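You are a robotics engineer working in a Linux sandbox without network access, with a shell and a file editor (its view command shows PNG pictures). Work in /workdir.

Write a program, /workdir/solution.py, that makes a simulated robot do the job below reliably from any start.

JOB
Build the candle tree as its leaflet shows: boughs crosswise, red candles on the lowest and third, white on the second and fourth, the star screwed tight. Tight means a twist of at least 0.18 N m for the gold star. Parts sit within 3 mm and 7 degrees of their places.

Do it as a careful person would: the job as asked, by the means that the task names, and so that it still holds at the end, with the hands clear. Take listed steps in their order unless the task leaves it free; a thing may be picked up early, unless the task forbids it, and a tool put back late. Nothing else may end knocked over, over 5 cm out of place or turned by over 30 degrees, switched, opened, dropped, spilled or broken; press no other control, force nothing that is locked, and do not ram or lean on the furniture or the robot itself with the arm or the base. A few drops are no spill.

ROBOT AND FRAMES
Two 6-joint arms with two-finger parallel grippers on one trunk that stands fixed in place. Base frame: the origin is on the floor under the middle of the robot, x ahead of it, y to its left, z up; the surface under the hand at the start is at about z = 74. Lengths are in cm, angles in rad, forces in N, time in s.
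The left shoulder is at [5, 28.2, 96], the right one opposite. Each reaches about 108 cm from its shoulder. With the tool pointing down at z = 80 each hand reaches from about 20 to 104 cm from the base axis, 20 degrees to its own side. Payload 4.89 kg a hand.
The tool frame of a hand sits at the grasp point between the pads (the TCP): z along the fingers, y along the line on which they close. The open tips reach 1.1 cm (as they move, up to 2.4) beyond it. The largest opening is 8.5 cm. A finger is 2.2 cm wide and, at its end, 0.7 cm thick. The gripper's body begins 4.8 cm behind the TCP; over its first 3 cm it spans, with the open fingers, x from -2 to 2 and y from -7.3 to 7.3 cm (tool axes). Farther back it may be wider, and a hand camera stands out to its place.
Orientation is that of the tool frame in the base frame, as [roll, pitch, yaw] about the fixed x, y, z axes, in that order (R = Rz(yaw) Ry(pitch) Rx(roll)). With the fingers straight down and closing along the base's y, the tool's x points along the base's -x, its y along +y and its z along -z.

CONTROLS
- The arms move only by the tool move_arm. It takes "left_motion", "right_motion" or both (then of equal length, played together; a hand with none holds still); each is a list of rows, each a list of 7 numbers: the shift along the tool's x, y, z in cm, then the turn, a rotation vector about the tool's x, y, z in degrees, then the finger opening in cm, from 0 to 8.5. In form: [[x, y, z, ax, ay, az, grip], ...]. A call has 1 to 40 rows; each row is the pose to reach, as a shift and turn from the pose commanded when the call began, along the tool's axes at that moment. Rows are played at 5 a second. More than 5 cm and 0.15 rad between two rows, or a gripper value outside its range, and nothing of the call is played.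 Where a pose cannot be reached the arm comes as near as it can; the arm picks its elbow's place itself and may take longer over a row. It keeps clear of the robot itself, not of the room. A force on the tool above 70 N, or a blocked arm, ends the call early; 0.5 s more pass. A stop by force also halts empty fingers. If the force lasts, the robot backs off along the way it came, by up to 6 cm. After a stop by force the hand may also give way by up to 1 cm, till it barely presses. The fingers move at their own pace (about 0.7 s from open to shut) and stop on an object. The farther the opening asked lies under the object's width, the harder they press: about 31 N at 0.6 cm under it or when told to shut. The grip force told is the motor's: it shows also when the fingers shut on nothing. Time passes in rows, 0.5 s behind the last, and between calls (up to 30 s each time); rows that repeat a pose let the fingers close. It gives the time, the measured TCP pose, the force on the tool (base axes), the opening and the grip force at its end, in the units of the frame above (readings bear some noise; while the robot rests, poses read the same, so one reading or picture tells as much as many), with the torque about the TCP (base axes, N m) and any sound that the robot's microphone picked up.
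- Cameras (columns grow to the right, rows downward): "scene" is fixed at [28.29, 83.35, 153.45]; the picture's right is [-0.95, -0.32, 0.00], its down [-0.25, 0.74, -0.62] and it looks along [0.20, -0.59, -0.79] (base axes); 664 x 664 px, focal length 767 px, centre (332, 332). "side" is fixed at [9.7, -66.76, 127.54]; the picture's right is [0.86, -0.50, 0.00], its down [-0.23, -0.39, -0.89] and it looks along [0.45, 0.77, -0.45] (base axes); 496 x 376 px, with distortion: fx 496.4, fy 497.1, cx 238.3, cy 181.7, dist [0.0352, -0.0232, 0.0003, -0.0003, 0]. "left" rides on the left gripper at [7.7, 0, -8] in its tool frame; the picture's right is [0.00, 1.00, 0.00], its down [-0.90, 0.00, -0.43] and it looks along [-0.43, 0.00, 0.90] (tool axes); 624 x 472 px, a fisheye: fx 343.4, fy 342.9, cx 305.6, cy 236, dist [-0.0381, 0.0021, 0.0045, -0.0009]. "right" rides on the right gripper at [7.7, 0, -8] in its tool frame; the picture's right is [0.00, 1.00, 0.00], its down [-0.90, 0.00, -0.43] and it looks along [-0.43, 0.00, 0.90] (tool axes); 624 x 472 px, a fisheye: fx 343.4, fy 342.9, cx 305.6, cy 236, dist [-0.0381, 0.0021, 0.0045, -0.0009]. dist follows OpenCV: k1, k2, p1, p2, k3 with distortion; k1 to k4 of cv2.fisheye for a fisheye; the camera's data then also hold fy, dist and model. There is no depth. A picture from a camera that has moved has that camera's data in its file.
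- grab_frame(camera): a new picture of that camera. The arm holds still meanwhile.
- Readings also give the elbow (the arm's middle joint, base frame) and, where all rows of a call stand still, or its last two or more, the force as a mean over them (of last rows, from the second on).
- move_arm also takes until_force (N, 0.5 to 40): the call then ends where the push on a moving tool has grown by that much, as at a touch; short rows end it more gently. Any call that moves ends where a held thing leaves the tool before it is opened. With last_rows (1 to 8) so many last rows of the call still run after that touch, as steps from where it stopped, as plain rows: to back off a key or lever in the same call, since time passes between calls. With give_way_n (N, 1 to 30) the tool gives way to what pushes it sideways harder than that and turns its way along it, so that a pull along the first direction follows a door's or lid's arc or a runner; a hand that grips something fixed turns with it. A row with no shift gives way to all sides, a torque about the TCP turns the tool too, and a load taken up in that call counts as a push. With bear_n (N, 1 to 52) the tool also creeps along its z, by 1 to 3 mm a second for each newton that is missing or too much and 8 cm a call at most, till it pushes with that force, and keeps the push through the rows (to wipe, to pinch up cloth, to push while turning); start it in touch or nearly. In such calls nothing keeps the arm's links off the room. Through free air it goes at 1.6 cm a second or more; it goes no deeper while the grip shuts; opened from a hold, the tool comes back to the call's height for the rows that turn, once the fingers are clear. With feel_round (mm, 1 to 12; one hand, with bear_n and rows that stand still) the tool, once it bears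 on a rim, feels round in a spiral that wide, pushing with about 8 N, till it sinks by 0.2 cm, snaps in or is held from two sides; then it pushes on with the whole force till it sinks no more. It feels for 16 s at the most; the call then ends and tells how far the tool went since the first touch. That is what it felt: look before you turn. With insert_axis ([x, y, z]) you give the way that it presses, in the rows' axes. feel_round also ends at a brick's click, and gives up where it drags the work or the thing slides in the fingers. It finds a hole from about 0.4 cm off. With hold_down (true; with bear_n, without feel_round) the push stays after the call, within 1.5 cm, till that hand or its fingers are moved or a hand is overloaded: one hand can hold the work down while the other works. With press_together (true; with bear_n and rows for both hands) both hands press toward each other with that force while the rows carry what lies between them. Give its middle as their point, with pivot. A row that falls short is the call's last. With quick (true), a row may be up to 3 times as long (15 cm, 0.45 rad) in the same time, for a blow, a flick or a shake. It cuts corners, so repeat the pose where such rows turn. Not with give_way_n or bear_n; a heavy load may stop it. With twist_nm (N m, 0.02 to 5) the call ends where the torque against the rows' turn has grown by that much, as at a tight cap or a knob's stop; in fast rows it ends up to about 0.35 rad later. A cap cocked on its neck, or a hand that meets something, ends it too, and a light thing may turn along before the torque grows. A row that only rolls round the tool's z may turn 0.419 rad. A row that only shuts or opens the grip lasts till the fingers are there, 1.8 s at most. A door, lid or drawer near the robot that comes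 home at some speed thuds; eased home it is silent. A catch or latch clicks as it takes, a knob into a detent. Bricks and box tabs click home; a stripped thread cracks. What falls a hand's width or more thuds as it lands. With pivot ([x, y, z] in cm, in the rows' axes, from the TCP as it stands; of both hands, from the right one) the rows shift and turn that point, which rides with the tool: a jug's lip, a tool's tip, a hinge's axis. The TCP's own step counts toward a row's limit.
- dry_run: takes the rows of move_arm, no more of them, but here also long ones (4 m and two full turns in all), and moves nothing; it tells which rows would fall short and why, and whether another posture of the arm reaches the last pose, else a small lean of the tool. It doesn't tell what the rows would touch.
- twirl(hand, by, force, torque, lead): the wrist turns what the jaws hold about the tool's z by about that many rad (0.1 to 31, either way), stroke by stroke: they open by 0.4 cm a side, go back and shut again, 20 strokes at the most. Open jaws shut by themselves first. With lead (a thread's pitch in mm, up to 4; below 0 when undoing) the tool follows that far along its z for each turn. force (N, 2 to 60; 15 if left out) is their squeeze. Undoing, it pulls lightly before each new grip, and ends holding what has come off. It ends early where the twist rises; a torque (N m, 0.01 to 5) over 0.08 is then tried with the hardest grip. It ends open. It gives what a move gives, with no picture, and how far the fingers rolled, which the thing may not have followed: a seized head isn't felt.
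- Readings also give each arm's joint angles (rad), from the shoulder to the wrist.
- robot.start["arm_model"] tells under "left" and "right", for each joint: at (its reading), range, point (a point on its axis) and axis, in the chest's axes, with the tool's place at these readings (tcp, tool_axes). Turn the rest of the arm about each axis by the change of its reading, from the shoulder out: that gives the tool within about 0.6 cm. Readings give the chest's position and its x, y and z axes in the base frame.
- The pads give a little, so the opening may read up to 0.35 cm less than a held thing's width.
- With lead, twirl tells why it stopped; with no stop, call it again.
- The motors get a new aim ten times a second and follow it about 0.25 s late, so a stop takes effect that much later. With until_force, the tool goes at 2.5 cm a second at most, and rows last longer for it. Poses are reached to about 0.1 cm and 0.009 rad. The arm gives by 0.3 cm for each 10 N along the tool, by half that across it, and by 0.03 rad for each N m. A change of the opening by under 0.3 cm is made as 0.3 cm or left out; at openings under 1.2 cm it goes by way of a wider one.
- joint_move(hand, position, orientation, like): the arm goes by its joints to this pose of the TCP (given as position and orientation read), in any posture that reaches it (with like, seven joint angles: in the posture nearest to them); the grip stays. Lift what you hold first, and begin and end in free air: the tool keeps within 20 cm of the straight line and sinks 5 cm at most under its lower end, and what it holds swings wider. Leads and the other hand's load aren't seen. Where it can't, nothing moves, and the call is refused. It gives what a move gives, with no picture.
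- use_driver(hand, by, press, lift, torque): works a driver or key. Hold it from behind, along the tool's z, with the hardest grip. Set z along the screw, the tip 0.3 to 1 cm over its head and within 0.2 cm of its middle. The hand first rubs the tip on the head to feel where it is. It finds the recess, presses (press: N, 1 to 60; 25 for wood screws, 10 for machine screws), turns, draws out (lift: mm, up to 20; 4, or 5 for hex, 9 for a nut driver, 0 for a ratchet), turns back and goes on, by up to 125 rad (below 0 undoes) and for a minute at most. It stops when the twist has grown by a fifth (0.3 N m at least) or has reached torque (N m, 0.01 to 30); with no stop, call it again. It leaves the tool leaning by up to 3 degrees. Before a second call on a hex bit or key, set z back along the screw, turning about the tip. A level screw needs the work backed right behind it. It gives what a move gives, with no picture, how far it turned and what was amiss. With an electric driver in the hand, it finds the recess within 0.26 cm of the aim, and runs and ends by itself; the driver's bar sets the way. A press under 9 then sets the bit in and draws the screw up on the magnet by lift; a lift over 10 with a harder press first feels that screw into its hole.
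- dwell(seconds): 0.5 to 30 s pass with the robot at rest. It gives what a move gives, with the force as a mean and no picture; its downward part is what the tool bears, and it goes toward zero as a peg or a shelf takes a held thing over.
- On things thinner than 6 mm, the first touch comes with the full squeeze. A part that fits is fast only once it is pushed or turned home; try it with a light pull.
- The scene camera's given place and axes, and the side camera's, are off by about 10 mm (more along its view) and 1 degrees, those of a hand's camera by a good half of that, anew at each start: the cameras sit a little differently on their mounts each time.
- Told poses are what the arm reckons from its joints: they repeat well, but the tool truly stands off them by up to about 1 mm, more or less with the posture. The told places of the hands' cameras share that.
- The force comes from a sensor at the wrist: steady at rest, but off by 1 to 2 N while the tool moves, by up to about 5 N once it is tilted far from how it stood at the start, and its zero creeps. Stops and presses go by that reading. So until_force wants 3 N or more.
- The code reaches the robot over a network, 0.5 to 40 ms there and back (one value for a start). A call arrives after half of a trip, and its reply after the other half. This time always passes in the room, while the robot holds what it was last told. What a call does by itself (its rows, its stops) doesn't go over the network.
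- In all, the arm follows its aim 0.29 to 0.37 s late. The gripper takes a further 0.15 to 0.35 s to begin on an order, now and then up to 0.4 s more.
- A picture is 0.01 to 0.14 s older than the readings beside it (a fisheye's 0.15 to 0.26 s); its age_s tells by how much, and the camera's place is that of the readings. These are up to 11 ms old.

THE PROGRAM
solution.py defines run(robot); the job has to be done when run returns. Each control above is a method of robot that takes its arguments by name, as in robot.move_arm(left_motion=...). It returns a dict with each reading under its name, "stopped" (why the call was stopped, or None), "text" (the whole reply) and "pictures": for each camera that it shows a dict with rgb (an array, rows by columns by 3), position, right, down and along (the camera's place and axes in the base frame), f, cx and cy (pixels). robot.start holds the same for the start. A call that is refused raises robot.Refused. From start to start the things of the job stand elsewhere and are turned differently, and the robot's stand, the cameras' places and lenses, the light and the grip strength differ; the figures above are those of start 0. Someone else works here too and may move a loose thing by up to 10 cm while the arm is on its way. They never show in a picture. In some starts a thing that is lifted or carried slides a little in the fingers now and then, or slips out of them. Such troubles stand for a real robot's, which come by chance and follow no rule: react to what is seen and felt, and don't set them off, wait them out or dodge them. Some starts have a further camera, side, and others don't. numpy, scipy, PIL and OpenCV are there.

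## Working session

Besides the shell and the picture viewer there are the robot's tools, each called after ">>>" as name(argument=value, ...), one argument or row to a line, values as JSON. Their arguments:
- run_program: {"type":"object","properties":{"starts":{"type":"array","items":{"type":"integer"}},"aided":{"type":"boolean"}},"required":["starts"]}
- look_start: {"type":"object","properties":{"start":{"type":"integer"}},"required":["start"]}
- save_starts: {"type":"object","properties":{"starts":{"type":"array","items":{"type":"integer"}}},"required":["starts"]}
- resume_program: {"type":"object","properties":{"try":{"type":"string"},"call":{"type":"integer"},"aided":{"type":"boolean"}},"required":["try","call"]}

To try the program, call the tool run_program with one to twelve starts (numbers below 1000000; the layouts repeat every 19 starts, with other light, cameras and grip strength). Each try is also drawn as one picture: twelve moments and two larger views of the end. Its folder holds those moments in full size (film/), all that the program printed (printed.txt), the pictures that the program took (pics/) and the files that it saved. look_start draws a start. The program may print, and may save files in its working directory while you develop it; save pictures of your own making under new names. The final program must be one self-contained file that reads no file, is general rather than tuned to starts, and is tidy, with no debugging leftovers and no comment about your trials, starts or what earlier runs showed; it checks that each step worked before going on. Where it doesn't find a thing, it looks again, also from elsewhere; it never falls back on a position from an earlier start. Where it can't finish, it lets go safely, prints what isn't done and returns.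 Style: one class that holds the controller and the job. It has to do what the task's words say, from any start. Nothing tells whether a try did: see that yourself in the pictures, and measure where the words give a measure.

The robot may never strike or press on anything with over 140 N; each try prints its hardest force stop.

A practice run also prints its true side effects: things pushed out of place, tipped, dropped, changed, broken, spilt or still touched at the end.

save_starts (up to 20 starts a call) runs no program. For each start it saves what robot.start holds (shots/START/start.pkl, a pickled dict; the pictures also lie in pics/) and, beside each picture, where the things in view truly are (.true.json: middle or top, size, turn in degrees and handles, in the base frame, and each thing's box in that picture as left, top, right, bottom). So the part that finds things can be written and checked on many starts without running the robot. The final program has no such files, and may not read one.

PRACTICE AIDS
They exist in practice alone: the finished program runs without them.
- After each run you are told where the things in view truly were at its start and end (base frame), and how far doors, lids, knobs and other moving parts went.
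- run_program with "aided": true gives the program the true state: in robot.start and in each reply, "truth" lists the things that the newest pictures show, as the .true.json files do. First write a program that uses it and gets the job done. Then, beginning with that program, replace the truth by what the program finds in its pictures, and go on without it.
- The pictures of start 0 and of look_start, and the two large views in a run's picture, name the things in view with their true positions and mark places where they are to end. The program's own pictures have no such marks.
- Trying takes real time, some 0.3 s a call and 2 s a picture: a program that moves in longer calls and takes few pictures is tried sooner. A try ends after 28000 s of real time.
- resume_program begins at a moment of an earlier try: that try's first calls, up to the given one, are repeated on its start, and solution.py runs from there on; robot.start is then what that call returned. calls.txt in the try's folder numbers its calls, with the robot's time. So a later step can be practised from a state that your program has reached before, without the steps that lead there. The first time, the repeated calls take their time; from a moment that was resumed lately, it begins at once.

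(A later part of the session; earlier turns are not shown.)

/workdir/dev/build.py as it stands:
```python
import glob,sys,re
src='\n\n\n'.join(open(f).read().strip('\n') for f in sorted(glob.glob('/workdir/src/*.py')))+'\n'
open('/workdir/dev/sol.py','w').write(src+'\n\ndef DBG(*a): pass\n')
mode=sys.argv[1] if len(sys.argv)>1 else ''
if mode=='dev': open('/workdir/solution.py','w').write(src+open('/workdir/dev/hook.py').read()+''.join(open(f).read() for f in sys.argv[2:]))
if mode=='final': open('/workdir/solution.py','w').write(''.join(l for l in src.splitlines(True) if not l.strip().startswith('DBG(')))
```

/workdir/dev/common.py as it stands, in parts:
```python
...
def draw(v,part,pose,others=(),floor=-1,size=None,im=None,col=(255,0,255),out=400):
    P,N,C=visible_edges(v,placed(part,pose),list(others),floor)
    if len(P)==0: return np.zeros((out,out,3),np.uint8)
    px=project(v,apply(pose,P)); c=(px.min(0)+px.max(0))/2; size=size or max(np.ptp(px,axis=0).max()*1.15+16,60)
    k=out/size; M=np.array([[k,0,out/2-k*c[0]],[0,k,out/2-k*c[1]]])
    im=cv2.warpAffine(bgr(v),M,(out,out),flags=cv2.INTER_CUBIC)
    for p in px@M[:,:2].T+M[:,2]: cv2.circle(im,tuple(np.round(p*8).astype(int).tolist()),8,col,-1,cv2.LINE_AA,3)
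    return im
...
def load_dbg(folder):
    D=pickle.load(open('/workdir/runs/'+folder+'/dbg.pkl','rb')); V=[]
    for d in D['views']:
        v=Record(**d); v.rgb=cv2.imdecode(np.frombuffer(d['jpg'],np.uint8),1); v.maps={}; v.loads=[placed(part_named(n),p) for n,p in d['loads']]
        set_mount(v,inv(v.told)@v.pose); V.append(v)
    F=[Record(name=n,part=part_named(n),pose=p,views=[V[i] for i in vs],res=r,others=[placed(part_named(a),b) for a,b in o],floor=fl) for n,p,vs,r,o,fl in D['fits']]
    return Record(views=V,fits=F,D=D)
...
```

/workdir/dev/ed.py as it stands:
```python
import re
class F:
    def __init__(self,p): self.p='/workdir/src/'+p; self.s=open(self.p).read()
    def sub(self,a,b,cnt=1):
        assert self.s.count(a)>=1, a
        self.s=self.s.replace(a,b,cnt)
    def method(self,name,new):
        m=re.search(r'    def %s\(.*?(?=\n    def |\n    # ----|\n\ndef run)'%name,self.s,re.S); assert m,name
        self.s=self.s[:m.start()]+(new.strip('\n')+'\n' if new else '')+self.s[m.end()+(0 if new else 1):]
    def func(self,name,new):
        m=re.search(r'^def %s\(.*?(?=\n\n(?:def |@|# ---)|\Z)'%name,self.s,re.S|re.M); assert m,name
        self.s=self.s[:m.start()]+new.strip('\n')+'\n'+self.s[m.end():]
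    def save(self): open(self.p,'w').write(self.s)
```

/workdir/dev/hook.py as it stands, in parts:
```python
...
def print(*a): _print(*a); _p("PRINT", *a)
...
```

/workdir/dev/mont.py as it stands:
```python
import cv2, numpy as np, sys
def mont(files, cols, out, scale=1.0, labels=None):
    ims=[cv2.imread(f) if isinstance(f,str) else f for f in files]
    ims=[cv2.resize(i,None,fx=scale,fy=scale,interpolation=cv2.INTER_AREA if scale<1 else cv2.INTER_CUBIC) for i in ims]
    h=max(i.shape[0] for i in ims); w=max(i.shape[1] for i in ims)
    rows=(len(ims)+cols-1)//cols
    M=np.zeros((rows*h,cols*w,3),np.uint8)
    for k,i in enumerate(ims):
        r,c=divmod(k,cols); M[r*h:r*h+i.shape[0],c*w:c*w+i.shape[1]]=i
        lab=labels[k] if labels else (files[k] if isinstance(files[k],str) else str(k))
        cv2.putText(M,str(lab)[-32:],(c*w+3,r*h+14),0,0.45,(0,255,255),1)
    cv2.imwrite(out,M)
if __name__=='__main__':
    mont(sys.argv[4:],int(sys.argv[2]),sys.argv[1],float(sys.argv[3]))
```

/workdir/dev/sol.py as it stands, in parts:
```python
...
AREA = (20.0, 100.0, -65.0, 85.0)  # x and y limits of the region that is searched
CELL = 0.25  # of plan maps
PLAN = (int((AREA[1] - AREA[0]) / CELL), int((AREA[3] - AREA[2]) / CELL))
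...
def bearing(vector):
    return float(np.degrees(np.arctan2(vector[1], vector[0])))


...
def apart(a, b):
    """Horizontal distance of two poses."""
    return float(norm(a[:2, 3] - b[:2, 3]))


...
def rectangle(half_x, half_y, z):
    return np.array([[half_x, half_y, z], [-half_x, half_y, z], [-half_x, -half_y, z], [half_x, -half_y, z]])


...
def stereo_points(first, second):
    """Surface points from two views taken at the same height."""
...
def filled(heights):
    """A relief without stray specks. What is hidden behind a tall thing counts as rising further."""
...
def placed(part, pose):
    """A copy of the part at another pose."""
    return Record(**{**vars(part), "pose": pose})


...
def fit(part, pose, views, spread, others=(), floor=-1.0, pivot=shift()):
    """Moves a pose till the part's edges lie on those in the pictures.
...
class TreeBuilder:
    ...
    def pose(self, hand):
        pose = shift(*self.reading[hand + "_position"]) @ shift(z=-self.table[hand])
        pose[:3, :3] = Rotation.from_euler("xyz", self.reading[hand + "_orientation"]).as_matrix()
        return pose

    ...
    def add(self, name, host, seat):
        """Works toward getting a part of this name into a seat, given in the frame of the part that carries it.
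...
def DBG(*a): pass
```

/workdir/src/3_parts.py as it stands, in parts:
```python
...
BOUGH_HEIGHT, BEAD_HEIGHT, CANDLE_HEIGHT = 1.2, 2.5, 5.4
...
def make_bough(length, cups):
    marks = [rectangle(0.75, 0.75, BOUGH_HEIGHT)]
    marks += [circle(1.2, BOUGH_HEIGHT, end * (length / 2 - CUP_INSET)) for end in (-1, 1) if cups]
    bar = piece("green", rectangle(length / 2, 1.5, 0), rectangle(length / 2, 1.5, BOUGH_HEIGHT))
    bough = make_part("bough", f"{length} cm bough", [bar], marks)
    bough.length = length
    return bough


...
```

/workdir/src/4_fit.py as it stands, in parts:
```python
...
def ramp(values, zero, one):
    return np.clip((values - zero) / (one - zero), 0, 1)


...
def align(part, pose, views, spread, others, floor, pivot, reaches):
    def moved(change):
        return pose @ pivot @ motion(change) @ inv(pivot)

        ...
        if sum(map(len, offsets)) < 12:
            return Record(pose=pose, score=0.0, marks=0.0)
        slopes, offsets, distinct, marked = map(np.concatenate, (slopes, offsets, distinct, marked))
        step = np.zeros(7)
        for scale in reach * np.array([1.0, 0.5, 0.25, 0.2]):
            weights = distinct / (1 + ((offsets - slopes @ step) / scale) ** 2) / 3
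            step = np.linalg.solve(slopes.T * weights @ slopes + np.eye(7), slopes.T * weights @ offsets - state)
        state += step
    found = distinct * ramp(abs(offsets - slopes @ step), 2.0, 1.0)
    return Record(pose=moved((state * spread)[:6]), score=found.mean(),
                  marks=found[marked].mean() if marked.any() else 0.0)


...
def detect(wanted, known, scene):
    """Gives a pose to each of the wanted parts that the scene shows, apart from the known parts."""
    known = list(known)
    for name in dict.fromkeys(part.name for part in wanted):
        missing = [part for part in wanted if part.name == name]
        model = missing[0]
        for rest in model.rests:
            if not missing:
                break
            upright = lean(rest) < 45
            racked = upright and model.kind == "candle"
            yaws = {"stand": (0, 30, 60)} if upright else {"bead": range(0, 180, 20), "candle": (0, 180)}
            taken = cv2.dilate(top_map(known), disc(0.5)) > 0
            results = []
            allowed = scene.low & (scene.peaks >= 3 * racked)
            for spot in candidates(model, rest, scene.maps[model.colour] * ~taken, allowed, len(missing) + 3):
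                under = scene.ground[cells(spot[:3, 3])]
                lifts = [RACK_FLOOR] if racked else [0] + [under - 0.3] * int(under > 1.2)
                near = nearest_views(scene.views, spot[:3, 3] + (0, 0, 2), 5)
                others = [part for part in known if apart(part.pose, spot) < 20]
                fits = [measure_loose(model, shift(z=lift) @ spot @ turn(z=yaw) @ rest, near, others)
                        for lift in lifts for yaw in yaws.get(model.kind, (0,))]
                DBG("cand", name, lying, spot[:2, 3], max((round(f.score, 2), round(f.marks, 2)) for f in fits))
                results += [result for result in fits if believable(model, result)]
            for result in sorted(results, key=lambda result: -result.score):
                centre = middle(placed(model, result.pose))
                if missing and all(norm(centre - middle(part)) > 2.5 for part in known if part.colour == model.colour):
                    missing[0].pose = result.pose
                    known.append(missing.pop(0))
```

```bash
cd /workdir && cat > dev/q.py <<'E'
from common import *
ims=[]
for f,ids in (('015_start1',(184,)),('015_start4',(191,194))):
    D=load_dbg(f)
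    for i in ids:
        F=D.fits[i]; ims.append(draw(F.views[-1],F.part,F.res.pose,F.others,out=500))
cv2.imwrite('/tmp/a.png',np.hstack(ims))
E
cd dev && python q.py; cat /workdir/src/5_plan.py; sed -n 278,311p /workdir/src/6_job.py
```

```text
# ---------------------------------------------------------------- reach, clearance and grasps

MARGINS = (0.0, 0.25, 0.5, 0.75, 1.25, 2.0, 3.0)
LINK_RADIUS = 7.0
BODY = np.vstack([box_points((6.2, -1.7, -11.5), (9.9, 1.7, -8.2), 0.6), box_points((2, -1.5, -12), (7, 1.5, -9.5), 0.8),
                  box_points((-5.6, -2.2, -12), (-2, 2.2, -8.4), 0.6), circle(2.8, -8.3)]
                 + [circle(4.0, z) for z in np.arange(-19, -8, 1.0)])


def arm_geometry(model, chest):
    """The lengths and offsets of an arm, from the robot's own model of it."""
    points, side = np.array(model["point"]), np.array(model["axis"][1])
    lateral = (points - points[0]) @ side
    flat = points - np.outer(lateral, side)
    return Record(base=apply(chest, points[0]), forearm_offset=lateral[3], wrist_offset=lateral[5],
                  upper=norm(flat[3] - flat[1]), fore=norm(flat[4] - flat[3]),
                  link=abs((points[6] - points[5]) @ model["axis"][5]),
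                  hand=(model["tcp"] - points[5]) @ model["tool_axes"][2])


def posture(arm, tool):
    """How an arm stands, elbow up, for a pose of its tool, and how awkward that is (infinite if impossible)."""
    axis = tool[:3, 2]
    wrist = tool[:3, 3] - arm.hand * axis
    radius = max(norm((wrist - arm.base)[:2]), 15.0)
    heading = bearing(wrist - arm.base) - np.degrees(np.arcsin(arm.wrist_offset / radius))
    ahead, side, up = turn(z=heading)[:3, :3].T
    link = unit(np.cross(axis, side))
    knuckle = wrist - arm.link * link
    out, rise = (knuckle - arm.base) @ ahead, (knuckle - arm.base) @ up
    stretch = np.hypot(out, rise)
    roll = np.degrees(np.arctan2(np.cross(link, tool[:3, 0]) @ axis, -link @ tool[:3, 0]))
    slope = np.arctan2(rise, out) + np.arccos(np.clip(
        (stretch ** 2 + arm.upper ** 2 - arm.fore ** 2) / (2 * stretch * arm.upper), -1, 1))
    elbow = arm.base + arm.forearm_offset * side + arm.upper * (np.cos(slope) * ahead + np.sin(slope) * up)
    joints = [wrist + 5 * axis, wrist, knuckle, knuckle + (arm.forearm_offset - arm.wrist_offset) * side, elbow]
    spare = min((stretch - 18) / 10, (arm.upper + arm.fore - 1.5 - stretch) / 6, (169 - abs(roll)) / 10,
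                (0.9 - abs(axis @ side)) / 0.1)
    return Record(twist=heading + roll, strain=np.inf if spare < 0 or out < 10 else max(0.0, 1 - spare),
                  links=np.vstack([np.linspace(a, b, 5) for a, b in zip(joints, joints[1:])]))


def raised(arm, tool, height):
    """The tool's pose raised to a height, or as far as the arm reaches."""
    poses = (at_height(tool, z) for z in np.arange(height, tool[2, 3], -2))
    return next((pose for pose in poses if posture(arm, pose).strain < np.inf), tool)


def between(arm, start, goal, step, step_angle):
    """Poses on the way from one to another. The tool rolls the way round that the wrist allows."""
    ends = []
    for pose in (start, goal):
        swing = unit(np.cross((0, 0, -1), pose[:3, 2])) * (180 - lean(pose))
        twist, near = bearing(-(turn(*-swing) @ pose)[:, 0]), posture(arm, pose).twist
        ends.append(np.r_[pose[:3, 3], swing, near + wrap(twist - near)])
    change = ends[1] - ends[0]
    count = int(max(norm(change[:3]) / step, (norm(change[3:6]) + abs(change[6])) / step_angle)) + 1
    return [motion(state[:6]) @ pointing(state[6]) for state in np.linspace(*ends, count + 1)[1:]]


@functools.lru_cache(maxsize=None)
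def hand_points(width):
    """Points on the fingers, and on the rest of the hand."""
    boxes = finger_boxes(width)
    return (np.vstack([box_points(*box, 0.4) for box in boxes[:4]]),
            np.vstack([box_points(*box, 0.7) for box in boxes[4:]] + [BODY]))


def obstacle_maps(clutter, parts):
    """Plan maps of the height of all things, widened by each of the margins and by an arm's thickness."""
    heights = np.maximum(clutter, top_map(parts))
    maps = [cv2.dilate(heights, disc(margin)) for margin in MARGINS]
    return np.stack(maps + [cv2.dilate(maps[-1], disc(LINK_RADIUS - MARGINS[-1]))], -1)


def gap(maps, points, headroom):
    """The widest margin that the points keep from all things; below zero if they touch one."""
    clear = (points[:, 2:] - maps[cells(points)][:, :-1]).min(0) > 0.05 + headroom * np.array(MARGINS)
    return MARGINS[clear.sum() - 1] if clear[0] else -1.0


def hazard(arm, tool, width, maps):
    """Cost of a pose of the tool: zero in the open, infinite if it is out of reach or touches something."""
    stance = posture(arm, tool)
    if stance.strain == np.inf:
        return np.inf
    fingers, rest = (apply(tool, points) for points in hand_points(round(width, 1)))
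    if (fingers[:, 2].min() < 0.08 or rest[:, 2].min() < 1
            or (stance.links[:, 2] - LINK_RADIUS < np.maximum(maps[cells(stance.links)][:, -1], 0)).any()):
        return np.inf
    finger_gap, rest_gap = gap(maps, fingers, 0), gap(maps, rest, 0.6)
    if finger_gap < 0 or rest_gap < 0.5:
        return np.inf
    return stance.strain + 0.6 / (0.25 + min(finger_gap, 1.25)) - 0.4 + 1.5 / rest_gap - 0.5


def twins(part):
    """Changes of pose that leave a part looking the same."""
    spins = [turn(z=yaw) for yaw in range(0, 360, 15 if part.kind in ("bead", "candle") else 180)]
    return spins + [shift(z=BEAD_HEIGHT) @ turn(x=180) @ spin for spin in spins if part.kind == "bead"]


def grasps(part, purpose):
    """Ways to hold a part, to "mount" it, to "pass" it to the other hand or only to "shift" it on the table.

    Boughs and beads are held aslant, so that the hand can follow them down beside the post."""
    if part.kind == "bough":
        width, ways = 3.0, [(cost, shift(-back, 0, 2.9) @ pointing(0, -tilt)) for cost, back, tilt in (
            (0, 0, 0), (0.1, 2.6, 30), (0.4, 1.5, 36), (0.6, 4.4, 21), (1.6, 6.2, 10)) if back < part.length / 2]
    elif part.kind == "bead":
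        width, ways = 3.0, [(tilt / 200, shift(z=1.35) @ pointing(0, -tilt) @ shift(z=-depth))
                            for tilt, depth in ((0, 1.5), (20, 1.7), (38, 1.88))]
        ways += [(0, shift(z=1.25) @ pointing(0, 90) @ shift(z=-1.4))] * (purpose == "shift")
    elif part.kind == "candle":
        width, ways = 1.3, [(abs(tilt) / 20, shift(z=4.1) @ pointing(0, tilt) @ shift(z=-1.3)) for tilt in (0, -22, 22)]
        if purpose != "mount" and lean(part.pose) > 45:
            ways = [(0, shift(z=1.1) @ pointing(0, 90) @ turn(z=flip) @ shift(z=-1.95)) for flip in (0, 180)]
    elif purpose == "mount" or lean(part.pose) < 45:
        width, ways = 1.0, [(0, shift(z=5.5) @ pointing(90))]
    else:
        width, ways = 2.7, [(0, shift(z=0.5) @ turn(y=83.3) @ turn(z=flip) @ shift(z=-1.4)) for flip in (0, 180)]
    return [Record(cost=cost + extra, tool=tool, width=width, opening=width + room)
            for cost, tool in ways for room, extra in ((1.6, 0), (0.8, 0.5))]


def grasp_options(arm, part, pose, grasp, maps, changes):
    """The part's twin poses at which this grasp is possible, cheapest first, as (cost, pose)."""
    options = []
    for change in changes:
        tool = pose @ change @ grasp.tool
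        if lean(tool) > 118 and abs(tool[2, 1]) < 0.3:
            cost = hazard(arm, tool, grasp.opening, maps)
            if cost < np.inf:
                cost += min(posture(arm, at_height(tool, STUD_TOP + 8)).strain, 3)
                options.append((cost + abs(bearing(-tool[:, 0])) / 600 + 3 * abs(tool[2, 1]), pose @ change))
    return sorted(options, key=lambda option: option[0])
        self.park(OTHER[hand])
        views = []
        for offset in circle(1.5, 0, count=3):
            self.travel(hand, shift(*offset) @ tool)
            views.append(self.look(hand))
        self.locate_tree(views[-1:])
        square = [part for part in self.tree if part.kind in ("stand", "bough")][-1]
        fits = [fit(square, square.pose @ turn(z=yaw), views, (0.3, 0.3, 0.1, 0.3, 0.3, 10), self.things(square))
                for yaw in (0, -15, 15, -30, 30, 45)]
        best = max(fits, key=lambda result: result.score)
        self.follow_tree(self.stand.pose @ turn(z=wrap(bearing((inv(square.pose) @ best.pose)[:, 0]), 90)))
        self.post_measured = True
        DBG("post", self)

    def check_held(self, hand, view):
        """Measures how the held part sits in the fingers now; it can slide along them and swivel between them."""
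        held = self.held[hand]
        grip = inv(held.inner)
        pivot = shift(*apply(grip, (0, 0, 1.5))) @ turn(z=bearing(grip[:, 1]) - 90)
        result = fit(held.part, view.tool @ held.inner, [view], (0.05, 0.05, 0.2, 0.2, 3, 0.2), pivot=pivot)
        DBG("held", self, hand, as_vector(inv(view.tool @ held.inner) @ result.pose), result)
        if result.score > 0.4:
            held.inner = inv(view.tool) @ result.pose

    # ---- picking up

    def pick_options(self, part, purpose, maps):
        """All ways to take a loose part, cheapest first."""
        options = [Record(cost=cost + grasp.cost - 0.01 * SIDE[hand] * pose[1, 3], hand=hand, part=part, grasp=grasp,
                          pose=pose)
                   for hand in HANDS for grasp in grasps(part, purpose)
                   for cost, pose in grasp_options(self.arms[hand], part, part.pose, grasp, maps, twins(part))[:3]]
        return sorted(options, key=lambda option: option.cost)
```

View /tmp/a.png

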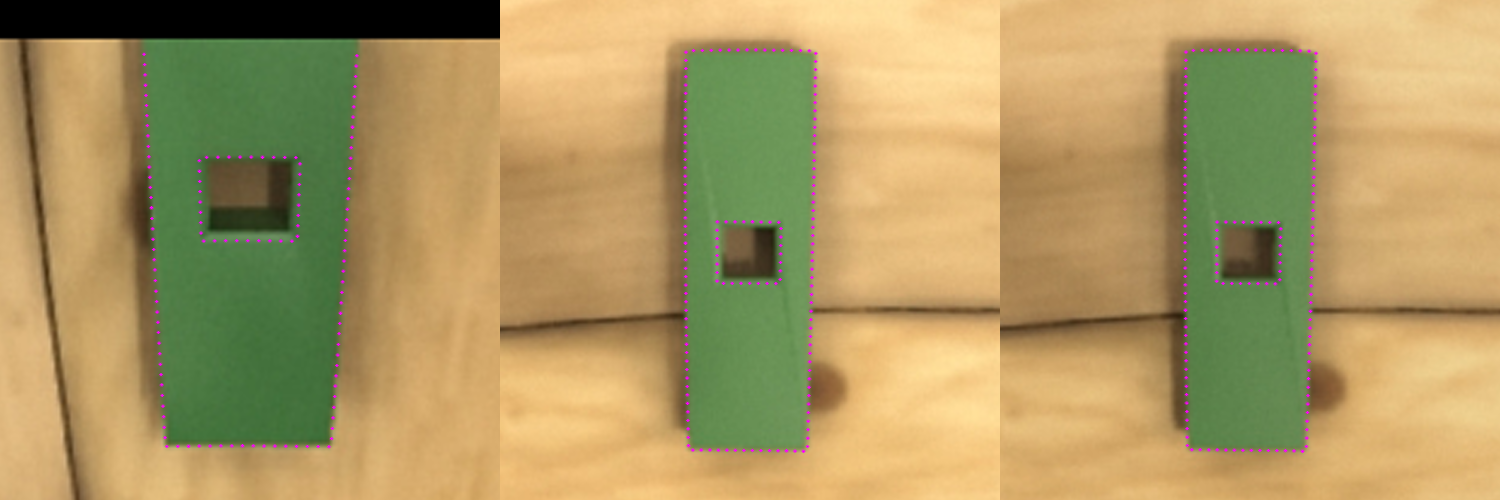

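```bash
cd /workdir && cat > dev/q.py <<'E'
from common import *
FF=[]
for f in ('015_start1','015_start4','015_start2','015_start3'):
    D=load_dbg(f); seen=set()
    for F in D.fits:
        key=(F.name,tuple(v.number for v in F.views))
        if 'bough' in F.name and F.res.pose[2,3]<0.5 and F.res.score>0.75 and key not in seen and sum(1 for k in seen if k[0]==F.name)<2:
            seen.add(key); FF.append(F)
print(len(FF))
for h,z in ((0.75,1.2),(0.7,1.15),(0.66,1.1),(0.64,1.1),(0.64,1.05),(0.62,1.1),(0.62,1.05),(0.62,1.0),(0.6,1.05)):
    R=[]
    for F in FF:
        p=placed(F.part,None); p.marks=[rectangle(h,h,z)]
        r=fit(p,F.res.pose,F.views,(0.1,0.1,0.005,0.01,0.01,1),F.others); R.append(r.marks)
    print(h,z,np.percentile(R,[0,10,25,50,90]))
E
cd dev && python q.py
```

```text
30
0.75 1.2 [0.15 0.5  0.63 0.87 1.  ]
0.7 1.15 [0.2  0.72 0.77 0.85 0.93]
0.66 1.1 [0.17 0.54 0.67 0.84 0.97]
0.64 1.1 [0.17 0.4  0.64 0.8  0.97]
0.64 1.05 [0.   0.   0.   0.   0.66]
0.62 1.1 [0.22 0.39 0.58 0.71 0.91]
0.62 1.05 [0.   0.   0.   0.   0.61]
0.62 1.0 [0. 0. 0. 0. 0.]
0.6 1.05 [0.   0.   0.   0.   0.45]
```

```bash
cd /workdir && cat > dev/e.py <<'E'
from ed import F
f=F('3_parts.py'); f.sub("rectangle(0.75, 0.75, BOUGH_HEIGHT)]","rectangle(0.7, 0.7, BOUGH_HEIGHT - 0.05)]"); f.save()
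f=F('4_fit.py')
f.sub('''    found = distinct * ramp(abs(offsets - slopes @ step), 2.0, 1.0)
    return Record(pose=moved((state * spread)[:6]), score=found.mean(),
                  marks=found[marked].mean() if marked.any() else 0.0)
''','''    misses = abs(offsets - slopes @ step)
    bevel = np.maximum(1, 0.08 * norm(slopes[:, :3] / spread[:3], axis=1))  # from close by, a mark is a band
    return Record(pose=moved((state * spread)[:6]), score=(distinct * ramp(misses, 2, 1)).mean(),
                  marks=(distinct * ramp(misses / bevel, 2, 1))[marked].sum() / max(1, marked.sum()))
''')
f.sub('DBG("cand", name, lying,','DBG("cand", name, upright,')
f.save()
E
cd dev && python e.py && cat > q.py <<'E'
from common import *
FF=[]
for f in ('015_start1','015_start4','015_start2','015_start3'):
    D=load_dbg(f); seen=set()
    for F in D.fits:
        key=(F.name,tuple(v.number for v in F.views))
        if 'bough' in F.name and F.res.pose[2,3]<0.5 and F.res.score>0.75 and key not in seen and sum(1 for k in seen if k[0]==F.name)<2:
            seen.add(key); FF.append(F)
R=[fit(F.part,F.res.pose,F.views,(0.1,0.1,0.005,0.01,0.01,1),F.others) for F in FF]
print(np.sort([r.marks for r in R]))
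ims=[]
for i in np.argsort([r.marks for r in R])[:3]:
    F=FF[i]; print(F.name,len(F.views),R[i].marks); ims.append(draw(F.views[-1],F.part,R[i].pose,F.others,out=400))
cv2.imwrite('/tmp/a.png',np.hstack(ims))
E
python q.py
```

```text
[0.89 0.92 0.92 0.93 0.94 0.95 0.95 0.96 0.96 0.96 0.96 0.97 0.97 0.97 0.98 0.98 0.99 0.99 0.99 0.99 0.99 0.99 0.99 0.99 0.99 1.   1.   1.   1.   1.  ]
26 cm bough 2 0.8941801686456569
26 cm bough 1 0.9202688108951166
26 cm bough 2 0.9243337240533339
```

View /tmp/a.png

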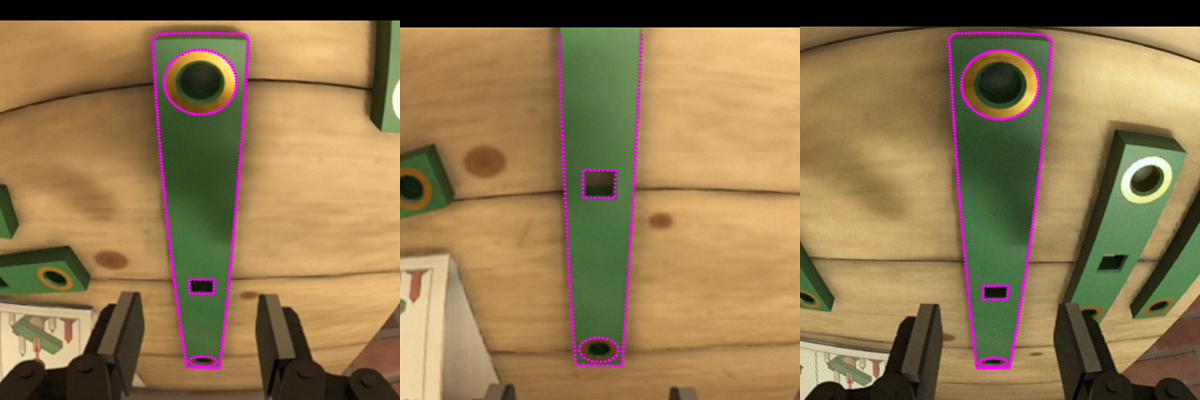

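```bash
cd /workdir && ls runs/015_start2 runs/015_start3 | tr '\n' ' ' && grep -n "AREA\|CELL =\|PLAN =" src/1_geometry.py src/2_survey.py | head -5; python -c "
import cv2,numpy as np,glob
a=cv2.imread('runs/015_start2/map23.png'); b=cv2.imread(sorted(glob.glob('runs/015_start3/map*.png'))[-1]); print(a.shape)
fa=cv2.imread('runs/015_start2/film.png')[600:,120:520]; fb=cv2.imread('runs/015_start3/film.png')[600:,120:520]
w=a.shape[1]
cv2.imwrite('/tmp/a.png',np.vstack([np.hstack([a,b]),np.hstack([cv2.resize(fa,(w,w)),cv2.resize(fb,(w,w))])]))"
```

```text
runs/015_start2: calls.txt dbg.pkl film film.png log.txt map23.png pics printed.txt snap1_108.pkl snap2_133.pkl snap3_159.pkl snap4_185.pkl solution.py  runs/015_start3: calls.txt dbg.pkl film film.png log.txt map23.png map35.png pics printed.txt snap1_140.pkl snap2_166.pkl snap3_191.pkl snap4_216.pkl solution.py src/1_geometry.py:22:AREA = (20.0, 100.0, -65.0, 85.0)  # x and y limits of the region that is searched
src/1_geometry.py:23:CELL = 0.25  # of plan maps
src/1_geometry.py:24:PLAN = (int((AREA[1] - AREA[0]) / CELL), int((AREA[3] - AREA[2]) / CELL))
src/1_geometry.py:160:def grid(step, z=0.0, area=AREA):
src/2_survey.py:100:            index = np.round((stereo_points(first, second) - (AREA[0], AREA[2], 0)) / (2 * CELL)).astype(int)
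(640, 600, 3)
```

View /tmp/a.png

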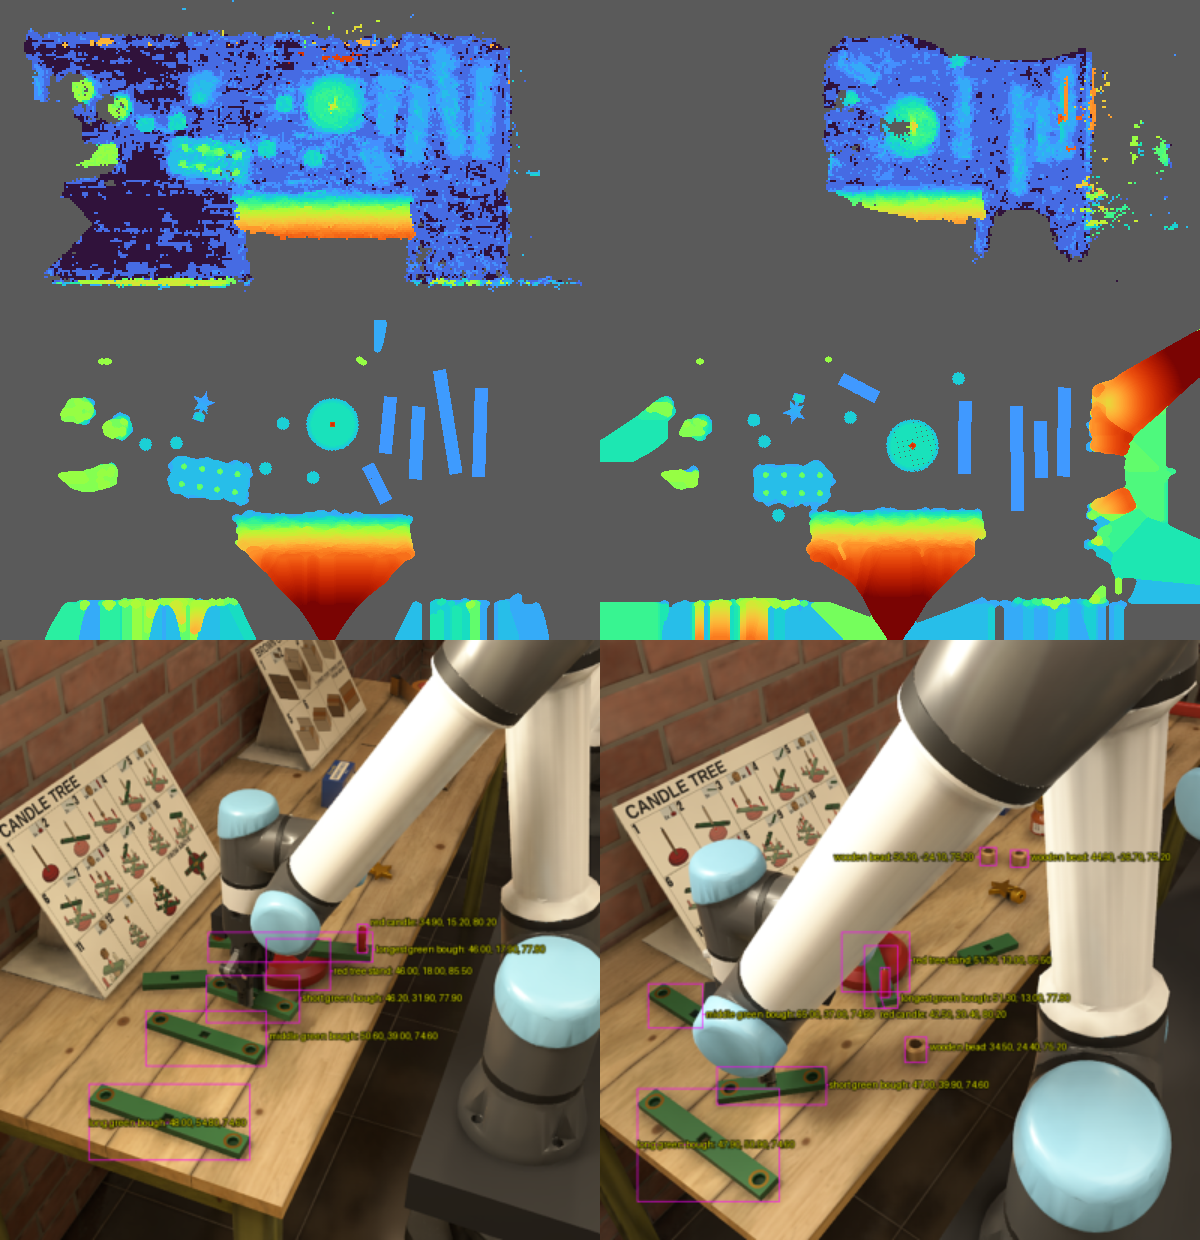

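```bash
cd /workdir && cat src/2_survey.py; sed -n 1,191p src/1_geometry.py
```

```text
# ---------------------------------------------------------------- camera mounts and relief

def grain(view, plane):
    """The table's grain as seen from above, and where bare table shows."""
    pixels, seen = plan_view(view, plane, 1.1)
    warm, yellow, light = chroma(sample(view.rgb, pixels), 1.0)
    wood = (seen & (abs(warm - view.tint[0]) < 0.13) & (abs(yellow - view.tint[1]) < 0.18)).astype(np.uint8)
    wood = cv2.morphologyEx(wood, cv2.MORPH_OPEN, np.ones((9, 9)))
    wood = cv2.morphologyEx(wood, cv2.MORPH_CLOSE, cv2.getStructuringElement(cv2.MORPH_ELLIPSE, (23, 23)))
    return np.tanh((light - cv2.GaussianBlur(light, (0, 0), 4)) / 0.05), cv2.erode(wood, np.ones((57, 57))) > 0


def grain_matches(views, height, reach):
    """Patches of grain found in two views: the views' numbers, both pixels and a weight matrix."""
    step, half = 0.1, 24
    plane = grid(step, height)
    grains = [grain(view, plane) for view in views]
    wide = half + reach
    found = []
    for row, col in itertools.product(*(range(wide, size - wide, 30) for size in plane.shape[:2])):
        seeing = [k for k, (_, wood) in enumerate(grains) if wood[row, col]]
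        for i, j in itertools.combinations(seeing, 2):
            match = cv2.matchTemplate(grains[j][0][row - wide:row + wide + 1, col - wide:col + wide + 1],
                                      grains[i][0][row - half:row + half + 1, col - half:col + half + 1],
                                      cv2.TM_CCOEFF_NORMED)
            a, b = np.unravel_index(match.argmax(), match.shape)
            if match[a, b] < 0.6 or min(a, b) == 0 or max(a, b) == 2 * reach:
                continue
            top = match[a - 1:a + 2, b - 1:b + 2].astype(float)
            slope = np.array([top[2, 1] - top[0, 1], top[1, 2] - top[1, 0]]) / 2
            skew = (top[0, 2] + top[2, 0] - top[2, 2] - top[0, 0]) / 4
            bend = np.array([[top[:, 1] @ (-1, 2, -1), skew], [skew, top[1] @ (-1, 2, -1)]])
            if np.linalg.eigvalsh(bend)[0] > 0.002:
                offset = np.r_[np.linalg.solve(bend, slope) + (a - reach, b - reach), 0] * step
                found.append((i, j, project(views[i], plane[row, col]), project(views[j], plane[row, col] + offset),
                              np.linalg.cholesky(bend / (1.03 - match[a, b])).T))
    return found


def calibrate(views):
    """Mount error of one camera and the table's height that make the grain agree in all views."""
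    state = np.zeros(7)
    told = np.array([view.told for view in views])
    for reach, scales in ((25, (0.3, 0.05)), (5, (0.03,))):
        matches = grain_matches(views, state[6], reach)
        if len(matches) < 60:
            return None
        first, second, here, there, weights = map(np.array, zip(*matches))
        here, there = rays(views[0], here), rays(views[0], there)

        def misses(state):
            poses = told @ motion(state[:6])
            hits = []
            for index, ray in ((first, here), (second, there)):
                origin, way = poses[index, :3, 3], np.einsum("nij,nj->ni", poses[index, :3, :3], ray)
                hits.append(origin[:, :2] + way[:, :2] * (state[6] - origin[:, 2:]) / way[:, 2:])
            return np.einsum("nij,nj->ni", weights, hits[0] - hits[1]).ravel()

        for scale in scales:
            state = least_squares(misses, state, loss="cauchy", f_scale=scale).x
        for view in views:
            set_mount(view, motion(state[:6]))
    return motion(state[:6]), state[6]


def stereo_points(first, second):
    """Surface points from two views taken at the same height."""
    eye, base = first.pose[:3, 3], second.pose[:2, 3] - first.pose[:2, 3]
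    depth, length = eye[2], norm(base)
    step, frame = depth / 280, shift(*eye[:2]) @ turn(z=bearing(base))
    rough = grid(2.0, 0, (-2 * depth, 2 * depth, -2 * depth, 2 * depth))
    a, b = (rough[plan_view(view, apply(frame, rough))[1]] for view in (first, second))
    limits = (b[:, 0].min(), a[:, 0].max(), max(a[:, 1].min(), b[:, 1].min()), min(a[:, 1].max(), b[:, 1].max()))
    if limits[1] - limits[0] < 8 or limits[3] - limits[2] < 8:
        return np.zeros((0, 3))
    plane = apply(frame, grid(step, 0, limits).transpose(1, 0, 2))
    count = 16 * int(np.ceil(2.0 * length / step / 16))
    images, masks = [], []
    for view in (first, second):
        pixels, seen = plan_view(view, plane)
        logs = np.log(cv2.GaussianBlur(sample(view.rgb, pixels).astype(np.float32), (0, 0), 0.7) + 20)
        detail = np.clip(128 + 350 * (logs - cv2.GaussianBlur(logs, (0, 0), 5)), 0, 255).astype(np.uint8)
        detail[~seen] = 128
        images.append(cv2.copyMakeBorder(detail, 0, 0, count, 8, cv2.BORDER_CONSTANT, value=(128,) * 3))
        masks.append(cv2.erode(seen.astype(np.uint8), np.ones((11, 11))) > 0)
    matcher = cv2.StereoSGBM_create(-4, count, 5, 600, 4800, 1, 63, 8, 80, 2, cv2.STEREO_SGBM_MODE_SGBM_3WAY)
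    disparity = matcher.compute(*images)[:, count:-8] / 16
    row, col = np.nonzero(masks[0] & (disparity > -3))
    disparity = disparity[row, col]
    keep = (col > disparity) & masks[1][row, np.clip(col - disparity, 0, plane.shape[1] - 1).astype(int)]
    return eye + (plane[row[keep], col[keep]] - eye) * (length / (length + disparity[keep, None] * step))


def relief(views):
    """Plan map of the height above the table where three pairs of views agree on it; -1 elsewhere."""
    size = (PLAN[0] // 2, PLAN[1] // 2, 62)
    votes, hits = np.zeros(size, np.uint8), np.zeros(size, bool)
    for first, second in itertools.combinations(views, 2):
        if 0.12 < apart(first.pose, second.pose) / first.pose[2, 3] < 0.42:
            index = np.round((stereo_points(first, second) - (AREA[0], AREA[2], 0)) / (2 * CELL)).astype(int)
            index = index[((index >= 0) & (index < size)).all(1)]
            solid = np.bincount(np.ravel_multi_index(index.T, size), minlength=votes.size).reshape(size) >= 3
            hits |= solid
            votes += ndimage.maximum_filter(solid, (1, 1, 3))
    solid = hits & (votes >= 3)
    heights = np.where(solid.any(2), (size[2] - 1 - solid[..., ::-1].argmax(2)) * 2 * CELL, -1)
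    return heights.repeat(2, 0).repeat(2, 1).astype(np.float32)


def disc(radius):
    return cv2.getStructuringElement(cv2.MORPH_ELLIPSE, (2 * int(round(radius / CELL)) + 1,) * 2)


def filled(heights):
    """A relief without stray specks. What is hidden behind a tall thing counts as rising further."""
    known = cv2.morphologyEx((heights >= 0).astype(np.uint8), cv2.MORPH_OPEN, np.ones((5, 5))) > 0
    distance, nearest = ndimage.distance_transform_edt(~known, return_indices=True)
    heights = cv2.medianBlur(np.maximum(heights[tuple(nearest)], 0), 5)
    heights = np.minimum(heights, np.maximum(cv2.morphologyEx(heights, cv2.MORPH_OPEN, disc(1)), 7))
    return np.minimum(heights + (heights > 7) * distance * CELL, 30).astype(np.float32)
"""Builds the candle tree.

Lengths are in cm, angles in degrees and poses are 4 x 4 matrices. Places are in the robot's base
frame, except that heights count from the table's top.
"""
import functools
import itertools
from types import SimpleNamespace as Record

import cv2
import numpy as np
from numpy.linalg import inv, norm
from scipy import ndimage
from scipy.optimize import least_squares
from scipy.spatial import ConvexHull
from scipy.spatial.transform import Rotation

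HANDS = ("left", "right")
OTHER = {"left": "right", "right": "left"}
SIDE = {"left": 1, "right": -1}
TABLE = 74.0  # above the floor, until it has been measured
AREA = (20.0, 100.0, -65.0, 85.0)  # x and y limits of the region that is searched
CELL = 0.25  # of plan maps
PLAN = (int((AREA[1] - AREA[0]) / CELL), int((AREA[3] - AREA[2]) / CELL))
CAMERA = np.array([7.7, 0.0, -8.0])  # in the tool frame


# ---------------------------------------------------------------- geometry

def shift(x=0.0, y=0.0, z=0.0):
    pose = np.eye(4)
    pose[:3, 3] = x, y, z
    return pose


def motion(vector):
    """Pose from a shift and a rotation vector."""
    pose = shift(*vector[:3])
    pose[:3, :3] = cv2.Rodrigues(np.radians(np.asarray(vector[3:], float)))[0]
    return pose


def turn(x=0.0, y=0.0, z=0.0):
    return motion((0, 0, 0, x, y, z))


def as_vector(pose):
    return np.r_[pose[:3, 3], Rotation.from_matrix(pose[:3, :3]).as_rotvec(degrees=True)]


def apply(pose, points):
    return np.asarray(points) @ pose[:3, :3].T + pose[:3, 3]


def unit(vectors):
    return vectors / (norm(vectors, axis=-1, keepdims=True) + 1e-12)


def wrap(angle, period=360):
    return (angle + period / 2) % period - period / 2


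def bearing(vector):
    return float(np.degrees(np.arctan2(vector[1], vector[0])))


def lean(pose):
    """Angle between a pose's z axis and the vertical."""
    return float(np.degrees(np.arccos(np.clip(pose[2, 2], -1, 1))))


def apart(a, b):
    """Horizontal distance of two poses."""
    return float(norm(a[:2, 3] - b[:2, 3]))


def pointing(yaw=0.0, tilt=0.0):
    """Tool attitude, fingers down. A tilt below zero lowers the camera's side."""
    return turn(z=yaw) @ turn(y=180 + tilt)


def at_height(pose, height):
    return shift(z=height - pose[2, 3]) @ pose


def circle(radius, z, x=0.0, count=32):
    angles = np.arange(count) * 2 * np.pi / count
    return np.c_[x + radius * np.cos(angles), radius * np.sin(angles), np.full(count, z)]


def rectangle(half_x, half_y, z):
    return np.array([[half_x, half_y, z], [-half_x, half_y, z], [-half_x, -half_y, z], [half_x, -half_y, z]])


def box_points(low, high, spacing):
    """Points on the faces of a box."""
    axes = [np.linspace(a, b, int(np.ceil((b - a) / spacing)) + 1) for a, b in zip(low, high)]
    points = np.stack(np.meshgrid(*axes), -1).reshape(-1, 3)
    return points[(np.isclose(points, low) | np.isclose(points, high)).any(1)]


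def finger_boxes(width):
    """The moving parts of a gripper at this opening, as (low, high) corners in the tool frame."""
    half = width / 2
    tip = np.sqrt(5.7 ** 2 - (half - 0.6) ** 2) - 3.3
    rows = ((1.1, half, half + 0.7, tip - 0.65, tip), (1.1, half, half + 1.3, tip - 3.75, tip - 0.65),
            (1.4, half, half + 2.9, tip - 6.2, tip - 3.7), (2.0, 0.0, 6.3 + width / 8.5, -8.3, tip - 6.0))
    return [box for x, y0, y1, z0, z1 in rows
            for box in (((-x, y0, z0), (x, y1, z1)), ((-x, -y1, z0), (x, -y0, z1)))]


# ---------------------------------------------------------------- pictures

def make_view(picture, hand, tool, width):
    """A hand camera's picture with its geometry; `pose` is corrected once the mount is known."""
    left, _, right = np.linalg.svd(np.array([picture["right"], picture["down"], picture["along"]], float).T)
    told = shift(*picture["position"])
    told[:3, :3] = left @ right
    return Record(hand=hand, tool=tool, width=width, told=told, pose=told, maps={}, loads=[],
                  rgb=np.asarray(picture["rgb"], np.uint8),
                  focal=np.array([picture["f"], picture.get("fy", picture["f"])]),
                  centre=np.array([picture["cx"], picture["cy"]]), lens=np.r_[picture["dist"][3::-1], 1.0])


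def project(view, points):
    local = (np.asarray(points) - view.pose[:3, 3]) @ view.pose[:3, :3]
    radius = np.hypot(local[..., 0], local[..., 1]) + 1e-9
    angle = np.minimum(np.arctan2(radius, local[..., 2]), 1.7)
    return view.centre + view.focal * local[..., :2] * (angle * np.polyval(view.lens, angle ** 2) / radius)[..., None]


def rays(view, pixels):
    """Directions of pixels in the camera's own frame."""
    flat = (np.asarray(pixels) - view.centre) / view.focal
    angle = radius = norm(flat, axis=-1, keepdims=True) + 1e-9
    for _ in range(6):
        angle = radius / np.polyval(view.lens, angle ** 2)
    return np.concatenate([flat / radius * np.sin(angle), np.cos(angle)], -1)


def sample(image, pixels):
    """Image values at a list or a grid of pixel positions; zero outside."""
    pixels = np.asarray(pixels, np.float32)
    if pixels.ndim == 2:
        return cv2.remap(image, pixels[None], None, cv2.INTER_LINEAR)[0]
    return cv2.remap(image, pixels, None, cv2.INTER_LINEAR)


def set_mount(view, mount):
    """Corrects the camera's pose and marks the pixels that the gripper leaves free."""
    view.pose = view.told @ mount
    view.free = np.zeros(view.rgb.shape[:2], np.uint8)
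    cv2.circle(view.free, tuple(int(c) for c in view.centre), int(view.focal[0]), 255, -1)
    view.free[:3] = view.free[-3:] = view.free[:, :3] = view.free[:, -3:] = 0
    for low, high in finger_boxes(view.width):
        outline = project(view, apply(view.tool, box_points(np.add(low, -0.15), np.add(high, 0.15), 1.0)))
        cv2.fillConvexPoly(view.free, cv2.convexHull(outline.astype(np.int32)), 0)


def grid(step, z=0.0, area=AREA):
    """Points of a level plane; rows run along x and columns along y."""
    x, y = np.meshgrid(np.arange(area[0], area[1], step), np.arange(area[2], area[3], step), indexing="ij")
    return np.stack([x, y, np.full_like(x, z)], -1)


def plan_view(view, plane, slant=1.2):
    """Pixel positions of a grid's points, and which of these the view sees steeply enough."""
    pixels = project(view, plane).astype(np.float32)
    offset = plane - view.pose[:3, 3]
    return pixels, (sample(view.free, pixels) == 255) & (norm(offset[..., :2], axis=-1) < -slant * offset[..., 2])


def chroma(rgb, blur=0.8):
    """Log ratios of red to green and of green to blue, and the log brightness."""
    logs = np.log(cv2.GaussianBlur(rgb.astype(np.float32), (0, 0), blur) + 8)
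    return logs[..., 0] - logs[..., 1], logs[..., 1] - logs[..., 2], logs[..., 1]


def table_tint(views):
    """The commonest chroma of the bright pixels: the table's, as this camera renders it."""
    found = []
    for view in views:
        warm, yellow, light = chroma(view.rgb, 2)
        bright = (view.free > 0) & (light > np.median(light[view.free > 0]) - 0.2)
        found.append(np.c_[warm[bright], yellow[bright]][::17])
    found = np.concatenate(found)
    tint = np.median(found, 0)
    for _ in range(5):
        tint = found[(abs(found - tint) < (0.1, 0.15)).all(1)].mean(0)
    return tint
```

```bash
cd /workdir && ls -d runs/008* && nproc && cat dev/mont.py && cat > dev/e.py <<'E'
from ed import F
f=F('2_survey.py')
f.func('relief','''
def relief(views):
    """Plan map of the height above the table where three pairs of views agree on it; -1 elsewhere.

    Pairs in one line are all fooled by an edge along it, so a height needs pairs of two directions."""
    size = (PLAN[0] // 2, PLAN[1] // 2, 62)
    votes, hits = np.zeros((6, *size), np.uint8), np.zeros(size, bool)
    for first, second in itertools.combinations(views, 2):
        if 0.12 < apart(first.pose, second.pose) / first.pose[2, 3] < 0.42:
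            index = np.round((stereo_points(first, second) - (AREA[0], AREA[2], 0)) / (2 * CELL)).astype(int)
            index = index[((index >= 0) & (index < size)).all(1)]
            solid = np.bincount(np.ravel_multi_index(index.T, size), minlength=hits.size).reshape(size) >= 3
            hits |= solid
            votes[round(bearing((second.pose - first.pose)[:, 3]) / 30) % 6] += ndimage.maximum_filter(solid, (1, 1, 3))
    solid = hits & (votes.sum(0, np.uint8) >= 3) & (((votes > 0).sum(0, np.uint8) >= 2) | (np.arange(size[2]) < 4))
    heights = np.where(solid.any(2), (size[2] - 1 - solid[..., ::-1].argmax(2)) * 2 * CELL, -1)
    return heights.repeat(2, 0).repeat(2, 1).astype(np.float32)
''')
f.save()
E
cp src/2_survey.py /tmp/2_old.py; cd dev && python e.py && cat > q.py <<'E'
from common import *
import sol,glob,multiprocessing as mp
cv2.setNumThreads(1)
old=dict(vars(sol)); exec(open('/tmp/2_old.py').read(),old)
f = lambda H: np.where((H < 0)[..., None], 90, cv2.applyColorMap(np.uint8(np.sqrt(np.clip(H, 0, 30) / 30) * 255), cv2.COLORMAP_TURBO)).astype(np.uint8)
def one(a):
    V=load_dbg(a[0]).views[a[1]:a[2]]
    A=old['relief'](V); B=relief(V)
    return cv2.resize(np.hstack([f(A),f(B),f(filled(B))]),None,fx=0.75,fy=0.75,interpolation=cv2.INTER_AREA)
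with mp.Pool(4) as p: R=p.map(one,[('015_start3',28,35),('015_start3',0,23),('015_start1',0,23),('015_start4',0,23)])
cv2.imwrite('/tmp/a.png',np.vstack(R))
E
time python q.py
```

```text
runs/008_start11
runs/008_start15
runs/008_start16
runs/008_start18
runs/008_start4
runs/008_start9
2
import cv2, numpy as np, sys
def mont(files, cols, out, scale=1.0, labels=None):
    ims=[cv2.imread(f) if isinstance(f,str) else f for f in files]
    ims=[cv2.resize(i,None,fx=scale,fy=scale,interpolation=cv2.INTER_AREA if scale<1 else cv2.INTER_CUBIC) for i in ims]
    h=max(i.shape[0] for i in ims); w=max(i.shape[1] for i in ims)
    rows=(len(ims)+cols-1)//cols
    M=np.zeros((rows*h,cols*w,3),np.uint8)
    for k,i in enumerate(ims):
        r,c=divmod(k,cols); M[r*h:r*h+i.shape[0],c*w:c*w+i.shape[1]]=i
        lab=labels[k] if labels else (files[k] if isinstance(files[k],str) else str(k))
        cv2.putText(M,str(lab)[-32:],(c*w+3,r*h+14),0,0.45,(0,255,255),1)
    cv2.imwrite(out,M)
if __name__=='__main__':
    mont(sys.argv[4:],int(sys.argv[2]),sys.argv[1],float(sys.argv[3]))
real	0m36.552s
user	1m9.596s
sys	0m1.608s
```

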